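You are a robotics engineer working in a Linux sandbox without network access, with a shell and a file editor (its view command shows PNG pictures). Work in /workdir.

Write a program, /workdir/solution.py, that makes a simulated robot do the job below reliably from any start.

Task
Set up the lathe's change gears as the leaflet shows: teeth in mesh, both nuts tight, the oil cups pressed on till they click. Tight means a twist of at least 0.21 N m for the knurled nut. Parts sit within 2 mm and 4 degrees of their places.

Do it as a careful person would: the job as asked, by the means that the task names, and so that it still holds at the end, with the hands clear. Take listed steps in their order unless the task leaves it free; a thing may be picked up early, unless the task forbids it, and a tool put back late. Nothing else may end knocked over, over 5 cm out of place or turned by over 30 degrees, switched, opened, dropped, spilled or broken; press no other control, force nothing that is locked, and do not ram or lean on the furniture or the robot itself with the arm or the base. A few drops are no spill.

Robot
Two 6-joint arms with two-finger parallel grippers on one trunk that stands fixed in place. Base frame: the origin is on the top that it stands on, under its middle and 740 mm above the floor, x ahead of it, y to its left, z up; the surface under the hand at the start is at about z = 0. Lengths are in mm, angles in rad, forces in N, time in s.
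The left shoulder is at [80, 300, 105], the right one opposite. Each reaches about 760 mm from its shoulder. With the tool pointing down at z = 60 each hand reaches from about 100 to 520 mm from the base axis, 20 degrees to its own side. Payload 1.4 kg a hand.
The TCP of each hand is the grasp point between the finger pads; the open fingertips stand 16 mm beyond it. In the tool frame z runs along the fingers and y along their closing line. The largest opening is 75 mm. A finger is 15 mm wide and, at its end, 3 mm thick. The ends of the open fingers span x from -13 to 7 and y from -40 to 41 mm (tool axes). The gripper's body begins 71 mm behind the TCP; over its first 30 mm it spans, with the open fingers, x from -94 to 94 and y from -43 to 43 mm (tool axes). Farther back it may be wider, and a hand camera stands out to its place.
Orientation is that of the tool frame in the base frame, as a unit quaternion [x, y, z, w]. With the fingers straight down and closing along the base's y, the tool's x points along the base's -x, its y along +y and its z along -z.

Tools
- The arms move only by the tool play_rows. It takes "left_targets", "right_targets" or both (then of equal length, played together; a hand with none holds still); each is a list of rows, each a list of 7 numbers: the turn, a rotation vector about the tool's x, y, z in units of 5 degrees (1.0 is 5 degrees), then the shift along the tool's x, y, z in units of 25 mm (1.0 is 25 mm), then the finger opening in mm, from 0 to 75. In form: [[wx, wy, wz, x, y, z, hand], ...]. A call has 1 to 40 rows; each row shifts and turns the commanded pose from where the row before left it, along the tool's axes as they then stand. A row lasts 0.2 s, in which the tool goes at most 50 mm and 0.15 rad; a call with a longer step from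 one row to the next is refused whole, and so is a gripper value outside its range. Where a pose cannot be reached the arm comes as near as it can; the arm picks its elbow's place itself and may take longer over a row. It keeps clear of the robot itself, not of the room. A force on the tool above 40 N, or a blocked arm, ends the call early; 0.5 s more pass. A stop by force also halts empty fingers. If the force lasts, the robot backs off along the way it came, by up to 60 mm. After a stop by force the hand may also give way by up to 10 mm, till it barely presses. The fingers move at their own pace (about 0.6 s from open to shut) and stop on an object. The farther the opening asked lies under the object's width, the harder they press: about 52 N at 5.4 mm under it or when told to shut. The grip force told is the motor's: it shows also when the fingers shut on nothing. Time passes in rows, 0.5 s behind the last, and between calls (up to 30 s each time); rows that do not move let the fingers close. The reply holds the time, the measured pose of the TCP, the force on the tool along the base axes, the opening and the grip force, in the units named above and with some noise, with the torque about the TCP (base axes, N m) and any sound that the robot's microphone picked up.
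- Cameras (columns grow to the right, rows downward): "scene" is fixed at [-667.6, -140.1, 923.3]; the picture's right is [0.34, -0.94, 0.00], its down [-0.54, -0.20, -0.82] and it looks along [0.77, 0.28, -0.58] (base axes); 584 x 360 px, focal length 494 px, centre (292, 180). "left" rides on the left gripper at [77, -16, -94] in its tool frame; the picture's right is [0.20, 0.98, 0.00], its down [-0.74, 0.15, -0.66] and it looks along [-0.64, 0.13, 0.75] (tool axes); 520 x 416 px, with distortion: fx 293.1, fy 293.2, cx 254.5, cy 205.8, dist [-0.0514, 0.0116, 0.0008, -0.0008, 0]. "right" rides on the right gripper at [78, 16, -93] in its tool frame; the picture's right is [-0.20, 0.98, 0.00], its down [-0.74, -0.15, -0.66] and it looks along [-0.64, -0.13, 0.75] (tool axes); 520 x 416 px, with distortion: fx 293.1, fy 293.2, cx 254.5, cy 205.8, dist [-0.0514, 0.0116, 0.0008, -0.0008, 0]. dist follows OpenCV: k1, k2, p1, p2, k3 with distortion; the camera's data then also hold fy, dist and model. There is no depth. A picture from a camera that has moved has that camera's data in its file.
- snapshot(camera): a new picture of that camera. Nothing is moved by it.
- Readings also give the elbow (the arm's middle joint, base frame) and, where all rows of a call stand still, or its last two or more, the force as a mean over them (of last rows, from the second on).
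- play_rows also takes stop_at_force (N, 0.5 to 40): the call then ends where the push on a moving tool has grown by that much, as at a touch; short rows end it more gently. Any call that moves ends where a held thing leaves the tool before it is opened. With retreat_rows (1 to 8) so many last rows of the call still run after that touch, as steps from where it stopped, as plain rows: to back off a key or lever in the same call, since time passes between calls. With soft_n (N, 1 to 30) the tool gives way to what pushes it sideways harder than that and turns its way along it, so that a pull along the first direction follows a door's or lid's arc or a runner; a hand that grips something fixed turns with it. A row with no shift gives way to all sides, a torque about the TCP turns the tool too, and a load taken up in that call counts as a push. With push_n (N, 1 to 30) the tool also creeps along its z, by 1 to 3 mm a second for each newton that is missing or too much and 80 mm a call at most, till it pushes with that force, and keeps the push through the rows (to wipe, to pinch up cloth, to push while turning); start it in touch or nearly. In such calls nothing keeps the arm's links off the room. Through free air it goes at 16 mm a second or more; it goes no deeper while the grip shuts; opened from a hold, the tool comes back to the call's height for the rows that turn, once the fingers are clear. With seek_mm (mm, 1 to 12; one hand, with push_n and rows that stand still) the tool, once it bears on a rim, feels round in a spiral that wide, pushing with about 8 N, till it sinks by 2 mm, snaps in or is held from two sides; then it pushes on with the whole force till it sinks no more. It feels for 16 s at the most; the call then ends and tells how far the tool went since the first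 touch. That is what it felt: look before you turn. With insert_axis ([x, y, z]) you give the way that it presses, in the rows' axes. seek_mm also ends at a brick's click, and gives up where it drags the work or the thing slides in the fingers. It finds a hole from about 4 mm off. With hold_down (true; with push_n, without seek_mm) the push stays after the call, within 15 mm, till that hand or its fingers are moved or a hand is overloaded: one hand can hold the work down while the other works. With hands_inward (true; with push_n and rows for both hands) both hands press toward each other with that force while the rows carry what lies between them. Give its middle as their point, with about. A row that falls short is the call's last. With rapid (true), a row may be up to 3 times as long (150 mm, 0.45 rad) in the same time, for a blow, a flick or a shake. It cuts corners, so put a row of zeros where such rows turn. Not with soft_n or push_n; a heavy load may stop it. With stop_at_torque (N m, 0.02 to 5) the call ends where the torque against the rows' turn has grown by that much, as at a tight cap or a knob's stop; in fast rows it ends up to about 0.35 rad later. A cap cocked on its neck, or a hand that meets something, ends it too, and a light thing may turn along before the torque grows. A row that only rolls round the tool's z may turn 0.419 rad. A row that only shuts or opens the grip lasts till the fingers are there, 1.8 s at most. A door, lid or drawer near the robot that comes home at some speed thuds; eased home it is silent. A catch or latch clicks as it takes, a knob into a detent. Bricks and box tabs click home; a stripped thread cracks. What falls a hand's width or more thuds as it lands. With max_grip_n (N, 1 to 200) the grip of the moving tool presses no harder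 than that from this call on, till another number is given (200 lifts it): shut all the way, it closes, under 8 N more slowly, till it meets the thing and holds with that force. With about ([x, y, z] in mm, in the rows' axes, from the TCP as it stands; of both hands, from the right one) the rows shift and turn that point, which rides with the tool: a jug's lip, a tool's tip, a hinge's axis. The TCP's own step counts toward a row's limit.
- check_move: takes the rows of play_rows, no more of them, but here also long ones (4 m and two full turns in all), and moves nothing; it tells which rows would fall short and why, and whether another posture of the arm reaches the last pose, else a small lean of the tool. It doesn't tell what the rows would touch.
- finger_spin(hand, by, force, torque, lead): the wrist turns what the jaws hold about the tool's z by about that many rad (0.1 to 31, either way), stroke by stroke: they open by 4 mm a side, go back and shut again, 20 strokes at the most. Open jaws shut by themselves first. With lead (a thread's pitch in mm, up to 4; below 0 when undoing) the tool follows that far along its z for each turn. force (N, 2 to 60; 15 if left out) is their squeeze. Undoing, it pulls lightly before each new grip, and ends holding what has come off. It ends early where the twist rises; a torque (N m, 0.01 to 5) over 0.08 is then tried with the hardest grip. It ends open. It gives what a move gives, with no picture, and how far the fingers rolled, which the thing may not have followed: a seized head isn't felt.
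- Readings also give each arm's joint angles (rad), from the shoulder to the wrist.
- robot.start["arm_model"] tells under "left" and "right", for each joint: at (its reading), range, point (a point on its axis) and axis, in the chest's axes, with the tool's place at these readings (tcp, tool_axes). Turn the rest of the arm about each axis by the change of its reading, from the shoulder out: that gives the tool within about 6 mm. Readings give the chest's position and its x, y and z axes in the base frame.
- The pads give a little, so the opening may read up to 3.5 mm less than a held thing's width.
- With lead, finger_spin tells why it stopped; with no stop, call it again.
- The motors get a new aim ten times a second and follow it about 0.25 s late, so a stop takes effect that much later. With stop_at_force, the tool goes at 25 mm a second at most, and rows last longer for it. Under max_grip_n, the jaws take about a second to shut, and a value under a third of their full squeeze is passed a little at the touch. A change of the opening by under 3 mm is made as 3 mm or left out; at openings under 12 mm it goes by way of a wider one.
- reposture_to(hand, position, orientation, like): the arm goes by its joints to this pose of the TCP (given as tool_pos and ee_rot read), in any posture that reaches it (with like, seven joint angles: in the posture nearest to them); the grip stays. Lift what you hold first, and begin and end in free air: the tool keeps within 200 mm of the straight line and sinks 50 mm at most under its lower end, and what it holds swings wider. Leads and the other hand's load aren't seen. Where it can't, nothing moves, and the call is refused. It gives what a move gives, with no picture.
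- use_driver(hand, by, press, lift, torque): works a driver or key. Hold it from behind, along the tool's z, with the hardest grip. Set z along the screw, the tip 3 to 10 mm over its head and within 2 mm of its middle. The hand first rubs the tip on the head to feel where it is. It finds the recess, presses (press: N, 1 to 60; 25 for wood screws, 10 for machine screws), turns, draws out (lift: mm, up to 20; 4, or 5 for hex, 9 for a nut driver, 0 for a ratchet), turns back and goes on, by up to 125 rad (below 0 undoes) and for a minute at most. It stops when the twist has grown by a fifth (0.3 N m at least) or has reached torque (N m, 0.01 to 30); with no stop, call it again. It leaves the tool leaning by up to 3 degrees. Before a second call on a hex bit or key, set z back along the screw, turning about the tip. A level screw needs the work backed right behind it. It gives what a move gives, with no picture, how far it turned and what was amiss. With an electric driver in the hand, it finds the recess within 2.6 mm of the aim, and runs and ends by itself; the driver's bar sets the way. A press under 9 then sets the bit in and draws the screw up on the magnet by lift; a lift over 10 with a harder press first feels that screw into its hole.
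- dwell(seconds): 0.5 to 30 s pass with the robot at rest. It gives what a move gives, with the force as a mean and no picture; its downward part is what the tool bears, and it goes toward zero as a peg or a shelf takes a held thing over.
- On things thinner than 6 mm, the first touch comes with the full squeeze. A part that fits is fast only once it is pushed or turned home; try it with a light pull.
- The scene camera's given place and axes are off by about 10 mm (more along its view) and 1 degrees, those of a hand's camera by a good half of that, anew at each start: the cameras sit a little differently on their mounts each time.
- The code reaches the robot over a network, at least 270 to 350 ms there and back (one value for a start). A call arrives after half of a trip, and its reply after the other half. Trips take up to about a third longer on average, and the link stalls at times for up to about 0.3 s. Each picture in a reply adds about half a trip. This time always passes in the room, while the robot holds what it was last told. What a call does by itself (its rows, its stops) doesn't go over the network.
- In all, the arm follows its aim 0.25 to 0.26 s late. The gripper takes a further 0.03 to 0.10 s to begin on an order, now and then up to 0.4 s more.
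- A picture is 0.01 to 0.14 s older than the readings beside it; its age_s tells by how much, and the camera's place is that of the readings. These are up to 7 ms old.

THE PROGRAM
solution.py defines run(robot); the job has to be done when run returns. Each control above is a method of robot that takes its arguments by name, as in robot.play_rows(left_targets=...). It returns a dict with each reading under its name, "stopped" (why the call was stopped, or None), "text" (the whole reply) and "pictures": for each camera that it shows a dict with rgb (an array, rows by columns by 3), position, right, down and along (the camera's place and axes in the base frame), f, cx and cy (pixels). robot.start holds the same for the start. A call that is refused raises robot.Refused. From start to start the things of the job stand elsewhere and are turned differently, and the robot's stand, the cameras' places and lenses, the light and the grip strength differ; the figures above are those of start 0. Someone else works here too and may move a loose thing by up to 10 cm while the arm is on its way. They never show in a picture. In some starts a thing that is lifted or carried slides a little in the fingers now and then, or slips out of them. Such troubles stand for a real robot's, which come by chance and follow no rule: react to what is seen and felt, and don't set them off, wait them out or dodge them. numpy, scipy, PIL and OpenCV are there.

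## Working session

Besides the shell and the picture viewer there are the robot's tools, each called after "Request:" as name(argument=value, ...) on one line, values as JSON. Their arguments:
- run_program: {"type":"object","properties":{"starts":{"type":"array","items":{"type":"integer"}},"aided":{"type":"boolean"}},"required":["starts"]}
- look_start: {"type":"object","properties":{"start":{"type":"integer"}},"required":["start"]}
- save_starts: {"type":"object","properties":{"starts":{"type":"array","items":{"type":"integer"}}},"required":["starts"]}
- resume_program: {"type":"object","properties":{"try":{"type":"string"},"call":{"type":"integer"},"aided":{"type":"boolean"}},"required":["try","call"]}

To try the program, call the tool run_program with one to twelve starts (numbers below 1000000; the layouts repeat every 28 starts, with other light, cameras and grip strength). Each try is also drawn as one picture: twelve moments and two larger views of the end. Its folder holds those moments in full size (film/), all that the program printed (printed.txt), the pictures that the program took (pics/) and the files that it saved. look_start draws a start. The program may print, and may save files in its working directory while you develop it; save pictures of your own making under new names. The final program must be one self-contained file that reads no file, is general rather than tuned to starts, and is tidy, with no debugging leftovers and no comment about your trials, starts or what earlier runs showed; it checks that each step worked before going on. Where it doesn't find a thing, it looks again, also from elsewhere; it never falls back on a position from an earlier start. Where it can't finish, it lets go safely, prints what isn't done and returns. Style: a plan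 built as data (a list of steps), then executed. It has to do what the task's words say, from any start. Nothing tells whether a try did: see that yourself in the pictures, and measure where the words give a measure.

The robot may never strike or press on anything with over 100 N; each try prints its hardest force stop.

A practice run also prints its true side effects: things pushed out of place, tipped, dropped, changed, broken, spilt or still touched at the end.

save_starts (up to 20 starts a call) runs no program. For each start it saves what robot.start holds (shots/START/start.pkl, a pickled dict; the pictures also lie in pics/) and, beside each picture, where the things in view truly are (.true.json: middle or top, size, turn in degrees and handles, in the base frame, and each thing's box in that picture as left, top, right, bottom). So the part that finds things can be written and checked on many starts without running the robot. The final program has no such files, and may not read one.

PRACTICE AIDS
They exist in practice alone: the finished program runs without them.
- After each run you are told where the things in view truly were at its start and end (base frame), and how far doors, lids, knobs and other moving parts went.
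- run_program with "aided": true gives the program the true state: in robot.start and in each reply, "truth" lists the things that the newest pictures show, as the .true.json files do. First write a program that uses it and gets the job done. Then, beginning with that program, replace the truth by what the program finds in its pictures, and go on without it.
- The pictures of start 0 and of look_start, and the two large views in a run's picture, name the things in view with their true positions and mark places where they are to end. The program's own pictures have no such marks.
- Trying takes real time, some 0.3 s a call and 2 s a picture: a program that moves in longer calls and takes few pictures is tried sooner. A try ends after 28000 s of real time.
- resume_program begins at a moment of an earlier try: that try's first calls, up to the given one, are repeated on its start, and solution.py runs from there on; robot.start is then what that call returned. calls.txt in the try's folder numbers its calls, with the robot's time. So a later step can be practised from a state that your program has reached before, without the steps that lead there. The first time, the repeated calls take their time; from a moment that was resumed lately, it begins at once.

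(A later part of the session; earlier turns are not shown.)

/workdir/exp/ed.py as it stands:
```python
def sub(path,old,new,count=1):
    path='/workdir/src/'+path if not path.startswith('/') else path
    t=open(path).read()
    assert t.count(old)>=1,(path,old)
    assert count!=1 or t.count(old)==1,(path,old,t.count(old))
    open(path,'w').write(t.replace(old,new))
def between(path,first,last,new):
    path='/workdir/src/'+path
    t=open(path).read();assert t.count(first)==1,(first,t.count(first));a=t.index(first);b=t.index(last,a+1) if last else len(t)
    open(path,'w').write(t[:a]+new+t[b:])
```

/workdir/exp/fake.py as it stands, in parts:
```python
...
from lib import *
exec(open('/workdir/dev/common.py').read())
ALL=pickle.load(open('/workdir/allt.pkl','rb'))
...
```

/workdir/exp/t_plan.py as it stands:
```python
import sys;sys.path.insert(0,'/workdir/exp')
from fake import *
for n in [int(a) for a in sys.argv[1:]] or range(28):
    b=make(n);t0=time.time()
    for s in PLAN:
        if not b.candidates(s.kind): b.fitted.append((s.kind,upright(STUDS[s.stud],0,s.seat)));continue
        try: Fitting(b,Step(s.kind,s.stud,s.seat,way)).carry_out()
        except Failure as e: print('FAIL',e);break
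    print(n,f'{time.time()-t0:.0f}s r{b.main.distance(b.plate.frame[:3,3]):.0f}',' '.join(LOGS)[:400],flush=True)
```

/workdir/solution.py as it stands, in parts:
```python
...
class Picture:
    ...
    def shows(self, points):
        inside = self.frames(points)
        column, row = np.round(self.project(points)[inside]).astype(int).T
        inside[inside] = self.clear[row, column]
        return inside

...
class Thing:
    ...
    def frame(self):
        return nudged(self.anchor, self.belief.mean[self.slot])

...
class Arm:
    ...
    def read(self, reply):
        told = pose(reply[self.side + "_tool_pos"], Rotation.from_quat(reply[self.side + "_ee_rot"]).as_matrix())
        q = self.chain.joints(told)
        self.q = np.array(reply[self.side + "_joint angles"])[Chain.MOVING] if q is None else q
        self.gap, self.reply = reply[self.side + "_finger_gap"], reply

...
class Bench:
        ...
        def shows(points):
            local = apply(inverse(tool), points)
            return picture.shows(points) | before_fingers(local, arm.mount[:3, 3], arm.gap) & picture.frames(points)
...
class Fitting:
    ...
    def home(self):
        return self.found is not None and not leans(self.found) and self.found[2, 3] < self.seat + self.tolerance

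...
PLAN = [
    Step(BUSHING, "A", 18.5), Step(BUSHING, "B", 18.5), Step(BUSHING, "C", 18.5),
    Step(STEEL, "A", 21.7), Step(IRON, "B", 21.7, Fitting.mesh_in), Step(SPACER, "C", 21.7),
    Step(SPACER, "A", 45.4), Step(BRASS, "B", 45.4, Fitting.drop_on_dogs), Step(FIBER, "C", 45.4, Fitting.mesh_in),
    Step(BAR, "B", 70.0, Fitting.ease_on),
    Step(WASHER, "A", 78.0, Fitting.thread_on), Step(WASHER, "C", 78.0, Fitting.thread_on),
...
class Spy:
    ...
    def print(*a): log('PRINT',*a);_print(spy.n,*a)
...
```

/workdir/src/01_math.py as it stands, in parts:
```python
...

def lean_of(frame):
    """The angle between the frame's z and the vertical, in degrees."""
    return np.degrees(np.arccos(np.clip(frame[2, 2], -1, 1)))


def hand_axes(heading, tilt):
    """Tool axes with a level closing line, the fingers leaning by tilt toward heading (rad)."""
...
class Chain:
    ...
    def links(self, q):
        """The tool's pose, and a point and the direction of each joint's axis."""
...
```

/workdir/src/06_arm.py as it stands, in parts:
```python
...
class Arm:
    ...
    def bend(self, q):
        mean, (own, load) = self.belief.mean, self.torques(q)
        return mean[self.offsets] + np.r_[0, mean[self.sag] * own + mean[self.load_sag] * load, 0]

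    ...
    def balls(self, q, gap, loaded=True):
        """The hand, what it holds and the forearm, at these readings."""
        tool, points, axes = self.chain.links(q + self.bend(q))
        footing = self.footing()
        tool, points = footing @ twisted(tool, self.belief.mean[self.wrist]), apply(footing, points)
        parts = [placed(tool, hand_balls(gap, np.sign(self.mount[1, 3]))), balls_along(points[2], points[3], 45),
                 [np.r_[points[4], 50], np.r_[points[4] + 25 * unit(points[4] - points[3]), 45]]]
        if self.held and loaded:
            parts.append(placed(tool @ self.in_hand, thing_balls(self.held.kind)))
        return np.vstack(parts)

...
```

```bash
cd /workdir && cat build.py && python build.py && head -30 solution.py && cat src/03_picture.py
```

```text
import glob,sys
parts=sorted(glob.glob('/workdir/src/*.py'))
text=''.join(open(p).read() for p in parts)
open('/workdir/lib.py','w').write(text)
open('/workdir/solution.py','w').write(text+''.join('\n\n'+open(p).read() for p in sys.argv[1:]))
print(len(text.splitlines()),'lines')
2535 lines
import contextlib
import functools
import itertools
import re
from dataclasses import dataclass

import cv2
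import numpy as np
from scipy.spatial.transform import Rotation

UP = np.array([0.0, 0.0, 1.0])


# ---------------------------------------------------------------- poses

def turn(vector):
    """The rotation matrix of a rotation vector."""
    return cv2.Rodrigues(np.asarray(vector, float))[0]


def turn_of(matrix):
    """The rotation vector of a rotation matrix."""
    return Rotation.from_matrix(matrix).as_rotvec()


def pose(position=(0, 0, 0), rotation=None):
    """A 4 x 4 pose."""
    result = np.eye(4)
    result[:3, 3] = position
    if rotation is not None:


# ---------------------------------------------------------------- pictures

# Ranges of log(red / green), log(blue / green) and log brightness, each less that of the wooden top.
COLOURS = {
    "teal": ((-2, -0.27), (0.08, 0.4), (-1.6, 0.5)),
    "blue": ((-2, -0.19), (0.29, 2), (-2.2, 0.5)),
    "red": ((0.24, 3), (0.09, 0.6), (-2, 0.5)),
    "fiber": ((0.11, 0.42), (-0.2, 0.13), (-2.2, 0.3)),
    "bronze": ((0.13, 0.8), (-3, -0.25), (-2.2, 1)),
    "brass": ((-0.08, 0.26), (-3, -0.25), (-2, 1)),
    "gleam": ((-0.08, 0.8), (-3, -0.17), (0.0, 2)),
    "steel": ((-0.24, -0.04), (0.11, 0.38), (-0.95, 1.5)),
    "black": ((-0.24, -0.02), (0.1, 0.44), (-4, -0.6)),
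    "grey": ((-0.24, -0.02), (0.1, 0.44), (-4, -0.05)),
    "wood": ((-0.09, 0.1), (-0.16, 0.1), (-1.0, 0.5)),
    "white": ((-0.25, -0.04), (0.12, 0.5), (0.05, 2)),
}
WOOD = np.array([0.12, -0.25, 4.9])


def tints(rgb):
    logs = np.log(cv2.GaussianBlur(rgb.astype(np.float32), (0, 0), 1.0) + 6)
    return np.dstack([logs[..., 0] - logs[..., 1], logs[..., 2] - logs[..., 1], logs.mean(2)])


def disc(width):
    return cv2.getStructuringElement(cv2.MORPH_ELLIPSE, (width, width))


def camera_of(data):
    """The pose that a picture reports for its camera."""
    axes = np.array([data["right"], data["down"], data["along"]]).T
    return pose(data["position"], Rotation.from_matrix(axes).as_matrix())


class Picture:
    """One picture, with the place of its camera and a mask of what is not hidden by the hand."""

    def __init__(self, data, camera):
        self.rgb, self.camera = np.asarray(data["rgb"]), camera
        self.focal = np.array([data["f"], data.get("fy", data["f"])])
        self.centre = np.array([data["cx"], data["cy"]])
        self.dist = np.array(data.get("dist", np.zeros(5)), float)
        self.clear = np.ones(self.rgb.shape[:2], bool)
        self.tints, self.wood, self.stains = tints(self.rgb), np.zeros(3), {}
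        root = np.sqrt(self.rgb.astype(np.float32) + 4) * 22
        self.sharp, self.soft = (cv2.GaussianBlur(root, (0, 0), blur) for blur in (0.6, 1.2))

    @property
    def eye(self):
        return self.camera[:3, 3]

    def depth(self, points):
        return (points - self.eye) @ self.camera[:3, 2]

    def project(self, points):
        local = (np.atleast_2d(points) - self.eye) @ self.camera[:3, :3]
        x, y = np.clip(local[:, :2] / np.maximum(local[:, 2:], 1), -2.5, 2.5).T
        k1, k2, p1, p2 = self.dist[:4]
        square = x * x + y * y
        scale = 1 + k1 * square + k2 * square ** 2
        return np.c_[x * scale + 2 * p1 * x * y + p2 * (square + 2 * x * x),
                     y * scale + 2 * p2 * x * y + p1 * (square + 2 * y * y)] * self.focal + self.centre

    def on_level(self, pixels, z):
        """Where the rays of these pixels meet a level plane; far off if they do not."""
        flat = (np.atleast_2d(pixels) - self.centre) / self.focal
        flat = cv2.undistortPoints(flat[None].astype(np.float64), np.eye(3), self.dist).reshape(-1, 2)
        rays = np.c_[flat, np.ones(len(flat))] @ self.camera[:3, :3].T
        return self.eye + rays * ((z - self.eye[2]) / np.minimum(rays[:, 2], -1e-3))[:, None]

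    def frames(self, points):
        pixels = self.project(points)
        inside = (pixels > 4) & (pixels < np.array(self.clear.shape[::-1]) - 5)
        return inside.all(1) & (self.depth(np.atleast_2d(points)) > 30)

    def shows(self, points):
        inside = self.frames(points)
        column, row = np.round(self.project(points)[inside]).astype(int).T
        inside[inside] = self.clear[row, column]
        return inside

    def cover(self, clouds, grow):
        """Masks the hulls of clouds of points."""
        mask = np.zeros(self.clear.shape, np.uint8)
        for cloud in clouds:
            if (self.depth(cloud) > 10).all():
                cv2.fillConvexPoly(mask, cv2.convexHull(np.round(self.project(cloud)).astype(np.int32)), 1)
        self.clear &= cv2.dilate(mask, np.ones((2 * grow + 1,) * 2, np.uint8)) == 0

    def cover_balls(self, balls):
        mask, depths = np.zeros(self.clear.shape, np.uint8), self.depth(balls[:, :3])
        for pixel, depth, radius in zip(self.project(balls[:, :3]), depths, balls[:, 3]):
            if depth > 1.5 * radius:
                cv2.circle(mask, np.round(pixel).astype(int).tolist(), int(self.focal[0] * radius / depth), 1, -1)
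        self.clear &= mask == 0

    def wood_tint(self):
        """The middle tint of what looks like the wooden top; None if little does."""
        tint = self.tints[::4, ::4][self.clear[::4, ::4]]
        wooden = (tint[:, 0] > 0.02) & (tint[:, 0] < 0.3) & (tint[:, 1] < -0.1) & (tint[:, 1] > -0.5)
        return np.median(tint[wooden], axis=0) if wooden.mean() > 0.15 else None

    def stain(self, colour):
        """How well each pixel agrees with a colour, from 0 to 1."""
        if colour not in self.stains:
            agreement = np.ones(self.clear.shape, np.float32)
            for values, (low, high), soft in zip(np.moveaxis(self.tints - self.wood, 2, 0),
                                                 COLOURS[colour], (0.08, 0.1, 0.3)):
                agreement *= np.clip(np.minimum(values - low, high - values) / soft + 0.5, 0, 1)
            if colour in ("bronze", "brass"):       # with the streaks of glare on them
                agreement = cv2.morphologyEx(np.maximum(agreement, self.stain("gleam")), cv2.MORPH_CLOSE, disc(11))
            self.stains[colour] = agreement
        return self.stains[colour]

    def sample(self, colour, points):
        """How well the picture agrees with a colour at points; 0 where it does not show them."""
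        shown, values = self.shows(points), np.zeros(len(points), np.float32)
        column, row = np.round(self.project(points[shown])).astype(int).T
        values[shown] = self.stain(colour)[row, column]
        return values

    def brightness(self, points):
        column, row = np.round(self.project(points)).astype(int).T
        return self.tints[row, column, 2]

    def edges(self, pixels, normals, reach, brighter=False):
        """The offset along each normal of the most likely edge, and whether there is one."""
        span = np.ceil(reach.max()) + 1
        steps = np.arange(-span, span + 0.1, 0.5)
        places = (pixels[:, None] + steps[None, :, None] * normals[:, None]).astype(np.float32)
        values = cv2.remap(self.sharp if span < 8 else self.soft, places[..., 0], places[..., 1],
                           cv2.INTER_LINEAR, borderMode=cv2.BORDER_REPLICATE)
        change = values[:, 2:] - values[:, :-2]
        slope = np.maximum(change.sum(2), 0) / np.sqrt(3) if brighter else np.linalg.norm(change, axis=2)
        peak = (slope[:, 1:-1] >= slope[:, 2:]) & (slope[:, 1:-1] > slope[:, :-2])
        merit = np.sqrt(slope[:, 1:-1]) * peak * np.exp(-(steps[2:-2] / reach[:, None]) ** 2)
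        best, each = merit.argmax(1) + 1, np.arange(len(pixels))
        before, at, after = (slope[each, best + k] for k in (-1, 0, 1))
        offset = steps[best + 1] + np.clip(0.25 * (before - after) / np.minimum(before - 2 * at + after, -1e-6), -0.5, 0.5)
        return offset, (at > 6) & peak.any(1) & (np.abs(offset) < reach + 0.5)


def match(picture, kind, frame, reach):
    """Slides a thing's silhouette over the pixels of its colour: the best score, and the frame there."""
    clouds = [apply(frame, cloud) for cloud in solids(kind)]
    if min(picture.depth(cloud).min() for cloud in clouds) < 20:
        return 0.0, frame
    hulls = [picture.project(cloud) for cloud in clouds]
    low, high = np.vstack(hulls).min(0), np.vstack(hulls).max(0)
    scale = min(1.0, 48 / (high - low).max())
    rim = int(np.clip(0.14 * (high - low).min() * scale, 2, 5))
    corner = np.floor(low - (rim + 1) / scale)
    size = np.ceil((high - corner) * scale).astype(int) + rim + 2
    inside = np.zeros(size[::-1], np.uint8)
    for hull in hulls:
        cv2.fillConvexPoly(inside, cv2.convexHull(np.round((hull - corner) * scale * 8).astype(np.int32)), 1, shift=3)
    around = cv2.dilate(inside, disc(2 * rim + 1)) - inside
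    room = int(reach * scale * picture.focal[0] / picture.depth(frame[:3, 3])) + 2
    window = np.c_[np.eye(2) * scale, room - corner * scale]
    clear = cv2.warpAffine(picture.clear.astype(np.float32), window, tuple(size + 2 * room))
    stain = cv2.warpAffine(picture.stain(kind.colour), window, tuple(size + 2 * room)) * clear
    inner, outer = (cv2.matchTemplate(stain, part, cv2.TM_CCORR)
                    / np.maximum(cv2.matchTemplate(clear, part, cv2.TM_CCORR), share * part.sum())
                    for part, share in ((inside.astype(np.float32), 0.7), (around.astype(np.float32), 0.3)))
    _, score, _, best = cv2.minMaxLoc(inner - outer)
    middle = apply(frame, kind.middle)
    pixel = picture.project(middle) + (np.array(best) - room) / scale
    return score, shifted(frame, picture.on_level(pixel, middle[2])[0] - middle)


def coloured(picture, kind, frame):
    """Whether a picture has a part's colour where it would be."""
    points = 0.8 * apply(frame, np.vstack(solids(kind))) + 0.2 * apply(frame, kind.middle)
    return picture.sample(kind.colour, points).sum() > 0.3 * picture.shows(points).sum()


def blots(picture, kind, reach):
    """The places on the table, within reach of the camera, that have a blot of this kind's colour and size."""
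    steps = np.arange(-reach, reach + 1, 3.0)
    places = grid(steps, steps, kind.height / 2) + picture.eye * [1, 1, 0]
    plan = picture.sample(kind.colour, places).reshape(len(steps), -1)
    contrast = cv2.GaussianBlur(plan, (0, 0), kind.radius / 7) - cv2.GaussianBlur(plan, (0, 0), kind.radius / 2)
    peaks = (contrast > 0.18) & (contrast == cv2.dilate(contrast, np.ones((int(kind.radius / 3) * 2 + 3,) * 2)))
    return [upright(x, y) for x, y, _ in places[peaks.ravel()][np.argsort(-contrast[peaks])[:12]]]


def vote(pictures, colour, inside, outside, around, reaches):
    """Places a large thing so that its inside points have its colour and its outside points have not.

    It is sought within reaches (x, y, yaw) of a frame. Returns the best frame and its score.
    """
    points = np.vstack([inside, outside])
    gain = np.r_[np.full(len(inside), 1 / len(inside)), np.full(len(outside), -1 / len(outside))]
    chance = np.r_[np.full(len(inside), 0.3), np.zeros(len(outside))]
    random = np.random.default_rng(0)
    guesses = random.uniform(-1, 1, (4000, 3)) * reaches
    for step in (30, 20, 12, 8, 4, 2, 1):
        flat = (points[:, 0] + 1j * points[:, 1]) * np.exp(1j * guesses[:, 2:]) + guesses[:, :1] + 1j * guesses[:, 1:2]
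        places = apply(around, np.c_[flat.real.ravel(), flat.imag.ravel(), np.tile(points[:, 2], len(guesses))])
        scores = np.zeros(len(guesses))
        for picture in pictures:
            values, shown = (each.reshape(flat.shape) for each in (picture.sample(colour, places), picture.shows(places)))
            scores += ((values - chance) * shown) @ gain
        best = guesses[np.argsort(-scores)[:30]]
        guesses = np.vstack([best] + [best + random.normal(size=best.shape) * [step, step, step / 150] for _ in range(16)])
        guesses = np.clip(guesses, np.negative(reaches), reaches)
    return around @ upright(*best[0, :2], 0, best[0, 2]), scores.max()


def grid(xs, ys, z):
    return np.stack(np.meshgrid(xs, ys, [z], indexing="ij"), axis=-1).reshape(-1, 3).astype(float)


def vote_plate(pictures, around, reach):
    along = np.linspace(-95, 95, 7)
    outside = np.vstack([grid(along, (-72, 72), 8), grid((-130, 130), (-35, 0, 35), 8)])
    return vote(pictures, PLATE.colour, grid(along, (-40, -20, 20, 40), 16.5), outside, around, (reach, reach, 1.7))


def vote_bar(pictures, around, reach):
    along = np.linspace(-72, 72, 8)
    outside = np.vstack([grid(along, (-24, 24), 19), grid((-92, 92), (-6, 0, 6), 19)])
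    return vote(pictures, BAR.colour, grid(along, (-7, 7), 22), outside, around, (reach, reach, 1.7))


def vote_leaflet(pictures, around):
    along = np.linspace(-200, 200, 9)
    inside = apply(LEAFLET_LEAN, grid(along, (-140, -90, -30), 0))
    outside = np.vstack([apply(LEAFLET_LEAN, grid((-228, 228), np.linspace(-145, -80, 5), 0)), grid(along, (-15, -40), 0)])
    return vote(pictures, LEAFLET.colour, inside, outside, around, (200, 100, 0.5))


def nudged(frame, twist):
    """The frame after a turn about its origin and a shift, both in the base's axes."""
    return pose(frame[:3, 3] + twist[3:], turn(twist[:3]) @ frame[:3, :3])


def nudge_between(first, second):
    return np.r_[turn_of(second[:3, :3] @ first[:3, :3].T), second[:3, 3] - first[:3, 3]]


@dataclass
class Fit:
    """Where a picture shows a thing, how surely, and what share of its edges were found."""
    frame: np.ndarray
    information: np.ndarray
    pull: np.ndarray
    quality: float
    count: int

    @property
    def merit(self):
        """The quality, less if few edges were in view."""
        return self.quality * min(self.count / 25, 1)


def fit_edges(picture, edges_of, frame, spread, reaches, brighter=False):
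    """Moves a frame, within its spread, until its edges lie on those of the picture."""
    start, stiffness = frame, np.linalg.inv(spread)
    for reach in reaches:
        points, directions = edges_of(frame)
        if len(points) < 6:
            return Fit(start, np.zeros((6, 6)), np.zeros(6), 0.0, 0)
        pixels = picture.project(points)
        along = unit(picture.project(points + 0.1 * directions) - pixels)
        normals = np.c_[along[:, 1], -along[:, 0]]
        slopes = np.column_stack([((picture.project(points + 0.1 * axis) - pixels) * normals).sum(1) * 10
                                  for axis in np.eye(3)])
        slopes = np.c_[np.cross(points - frame[:3, 3], slopes), slopes]
        offsets, found = picture.edges(pixels, normals, np.full(len(points), float(reach)), brighter)
        step, drift = np.zeros(6), nudge_between(start, frame)
        for width in (reach / 2, reach / 3, reach / 4):
            weights = found / (1 + ((offsets - slopes @ step) / width) ** 2) / (0.7 + reach / 5) ** 2
            information = slopes.T @ (weights[:, None] * slopes)
            step = np.linalg.solve(information + stiffness, slopes.T @ (weights * offsets) - stiffness @ drift)
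        frame = nudged(frame, step)
    left = offsets - slopes @ step
    return Fit(frame, information, slopes.T @ (weights * left), np.mean(found & (np.abs(left) < 0.7)), len(points))


def fit_thing(picture, kind, frame, spread, reaches, others=(), teeth=False, shows=None):
    """Fits a thing's outline, less what it, the hand and the others (kind, frame) hide."""
    def edges_of(frame):
        points, directions = outline(kind, apply(inverse(frame), picture.eye), teeth)
        points, directions = apply(frame, points), directions @ frame[:3, :3].T
        shown = (shows or picture.shows)(points) & ~hides(kind, frame, points, picture.eye, -0.1)
        for other, place in others:
            shown[shown] = ~hides(other, place, points[shown], picture.eye, 1.0)
        return points[shown], directions[shown]
    return fit_edges(picture, edges_of, frame, spread, reaches)


def fit_best(picture, kind, starts, spread, reaches, others=(), shows=None):
    """The best fit of a thing from several starting frames; a gear's teeth are fitted last."""
    def best(starts, spread, reaches, teeth):
        fits = [fit_thing(picture, kind, start, spread, reaches, others, teeth, shows) for start in starts]
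        return max(fits, key=lambda fit: fit.quality * fit.count / (fit.count + 10))
    fit = best(starts, spread, reaches, False)
    if not kind.teeth:
        return fit
    spin = np.r_[fit.frame[:3, 2], 0, 0, 0] * 0.1
    phases = [fit.frame @ upright(0, 0, 0, phase * 2 * np.pi / kind.teeth) for phase in np.arange(-3, 3) / 6]
    return best(phases, spread + np.outer(spin, spin), (5, 4, 3, 2, 2), True)


def fit_leaning(picture, kind, frames, others):
    """The best fit of a round part that may lean any way, from near some upright frames."""
    leans = [pose(kind.middle, turn(direction(way) * 0.25)) @ pose(-kind.middle) for way in np.arange(6) * np.pi / 3]
    starts = [frame @ lean for frame, lean in itertools.product(frames, leans)]
    return fit_best(picture, kind, starts, spread_of(0.12, 0.01, 2.5, 3), (10, 6, 4, 3, 2, 2), others)


def spread_of(lean, yaw, level, height):
    return np.diag(np.array([lean, lean, yaw, level, level, height]) ** 2)


# ---------------------------------------------------------------- the hand in its own camera

FINGER = np.array([(8.2, 2.3, 15.8), (9.1, 6.7, -12.9), (10, 20.7, -48.8), (10, 24, -75), (-46, 0, -75),
                   (-46.3, 1.4, -35.6), (-5.9, -0.3, 14.1), (6.5, 0, 16.2)])
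FINGER_EDGES = ((0, 1, 10), (1, 2, 12), (7, 0, 2), (5, 6, 16), (6, 7, 4))


def finger_corners(gap, side):
    return (FINGER + [0, gap / 2, 0]) * [1, side, 1]


def find_mount(picture, gap):
    """The camera's pose in the frame of the fingers, from a picture whose camera is given in that frame."""
    def edges_of(frame):
        edges = []
        for side, (first, last, count) in itertools.product((1, -1), FINGER_EDGES):
            start, end = finger_corners(gap, side)[[first, last][::side]]
            edges.append(stroke(0.88 * start + 0.12 * end, 0.12 * start + 0.88 * end, count))
        return apply(frame, np.vstack([e[0] for e in edges])), np.vstack([e[1] for e in edges]) @ frame[:3, :3].T
    lever = np.block([[np.eye(3), np.zeros((3, 3))], [skew(picture.eye), np.eye(3)]])
    spread = lever @ spread_of(0.02, 0.02, 12, 12) @ lever.T
    starts = [np.zeros(3)] + [picture.camera[:3, axis] * 8 * way for axis in (0, 1) for way in (1, -1)]
    best = max((fit_edges(picture, edges_of, pose(start), spread, (30, 20, 12, 8, 5, 3, 2, 2), brighter=True)
                for start in starts), key=lambda fit: fit.quality)
    return inverse(best.frame) @ picture.camera, best.quality


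def mask_hand(picture, tool, gap):
    corners = [apply(tool, finger_corners(gap, side)) for side in (1, -1)]
    picture.cover([finger[part] for finger in corners for part in ([0, 1, 5, 6, 7], [1, 2, 3, 4, 5])], grow=3)
    picture.clear[picture.clear.shape[0] * 5 // 6:] = False


def before_fingers(points, eye, gap):
    """Which points (tool frame) lie in front of the fingers or in sight between them."""
    share = np.maximum((11 - points[:, 0]) / (eye[0] - points[:, 0]), 0)
    passing = points[:, 1] + share * (eye[1] - points[:, 1])
    return (points[:, 0] > 11) | (np.maximum(np.abs(points[:, 1]), np.abs(passing)) < gap / 2 - 0.5)
```

```bash
cd /workdir && python - <<'E'
p='src/01_math.py';t=open(p).read()
open(p,'w').write('''"""Sets up the lathe's change gears as the leaflet shows.

PLAN, at the end of this file, lists the parts in their order, each with its stud, its seat and the way it is brought
home. The cameras find the things by colour and outline, and one filter learns the arms' errors along with the things'
places. Each part is fetched, measured in the fingers, lowered onto its stud by feel and looked at before the next.
"""
'''+t)
E
python build.py && python -c "
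import ast,re,collections
t=open('/workdir/solution.py').read();tree=ast.parse(t)
words=collections.Counter(re.findall(r'[A-Za-z_]\w*',t))
names=[n.name for n in ast.walk(tree) if isinstance(n,(ast.FunctionDef,ast.ClassDef))]+[x.id for n in ast.walk(tree) if isinstance(n,ast.Assign) for tt in n.targets for x in ast.walk(tt) if isinstance(x,ast.Name)]
print('once only:',sorted({n for n in names if words[n]==1}))
for f in ast.walk(tree):
    if isinstance(f,ast.FunctionDef):
        loads={x.id for x in ast.walk(f) if isinstance(x,ast.Name) and isinstance(x.ctx,ast.Load)}
        st={x.id for x in ast.walk(f) if isinstance(x,ast.Name) and isinstance(x.ctx,ast.Store)}|{a.arg for a in f.args.args}
        u=st-loads-{'_','self'}
        if u: print(f.name,u)
"; grep -n -i "open(\|truth\|pickle\|start [0-9]\|trial\|debug" solution.py; cp -r src bak/src_057
```

```text
2541 lines
once only: ['lean_of', 'run']
balls {'axes'}
```

```bash
cd /workdir && python - <<'E'
import sys;sys.path.insert(0,'exp')
from ed import *
sub('01_math.py','''def lean_of(frame):
    """The angle between the frame's z and the vertical, in degrees."""
    return np.degrees(np.arccos(np.clip(frame[2, 2], -1, 1)))


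''','')
open('dev/common.py','a').write('\ndef lean_of(frame): return np.degrees(np.arccos(np.clip(frame[2, 2], -1, 1)))\n')
sub('06_arm.py','''        tool, points, axes = self.chain.links(q + self.bend(q))
        footing''','''        tool, points, _ = self.chain.links(q + self.bend(q))
        footing''')
E
python build.py && (cd exp; OMP_NUM_THREADS=1 timeout 500 python t_plan.py 3 2>&1 | tail -3); rm -rf bak/src_057; cp -r src bak/src_057; cp solution.py bak/solution_057.py; tail -12 solution.py; df -h /workdir | tail -1
```

```text
2536 lines
3 7s r344 stee:t0.6r583 STAND(-0.60/0.60) spac:Ht0.22r200 STAND(-0.22/0.22) fibe:t0.6r605 STAND(-0.60/0.60)

def run(robot):
    bench, to_do = Bench(robot, [step.kind for step in PLAN]), list(PLAN)
    try:
        survey(bench)
        while to_do:
            Fitting(bench, to_do[0]).carry_out()
            to_do.pop(0)
    except Exception as trouble:    # whatever it is, the hands are cleared before the end
        print(f"Giving up: {trouble}.")
    clear_hands(bench)
    print("Not done: " + ", ".join(f"{step.kind.name} on {step.stud}" for step in to_do) if to_do else "All done.")
/dev/vda        252G   20G   62G  25% /
```

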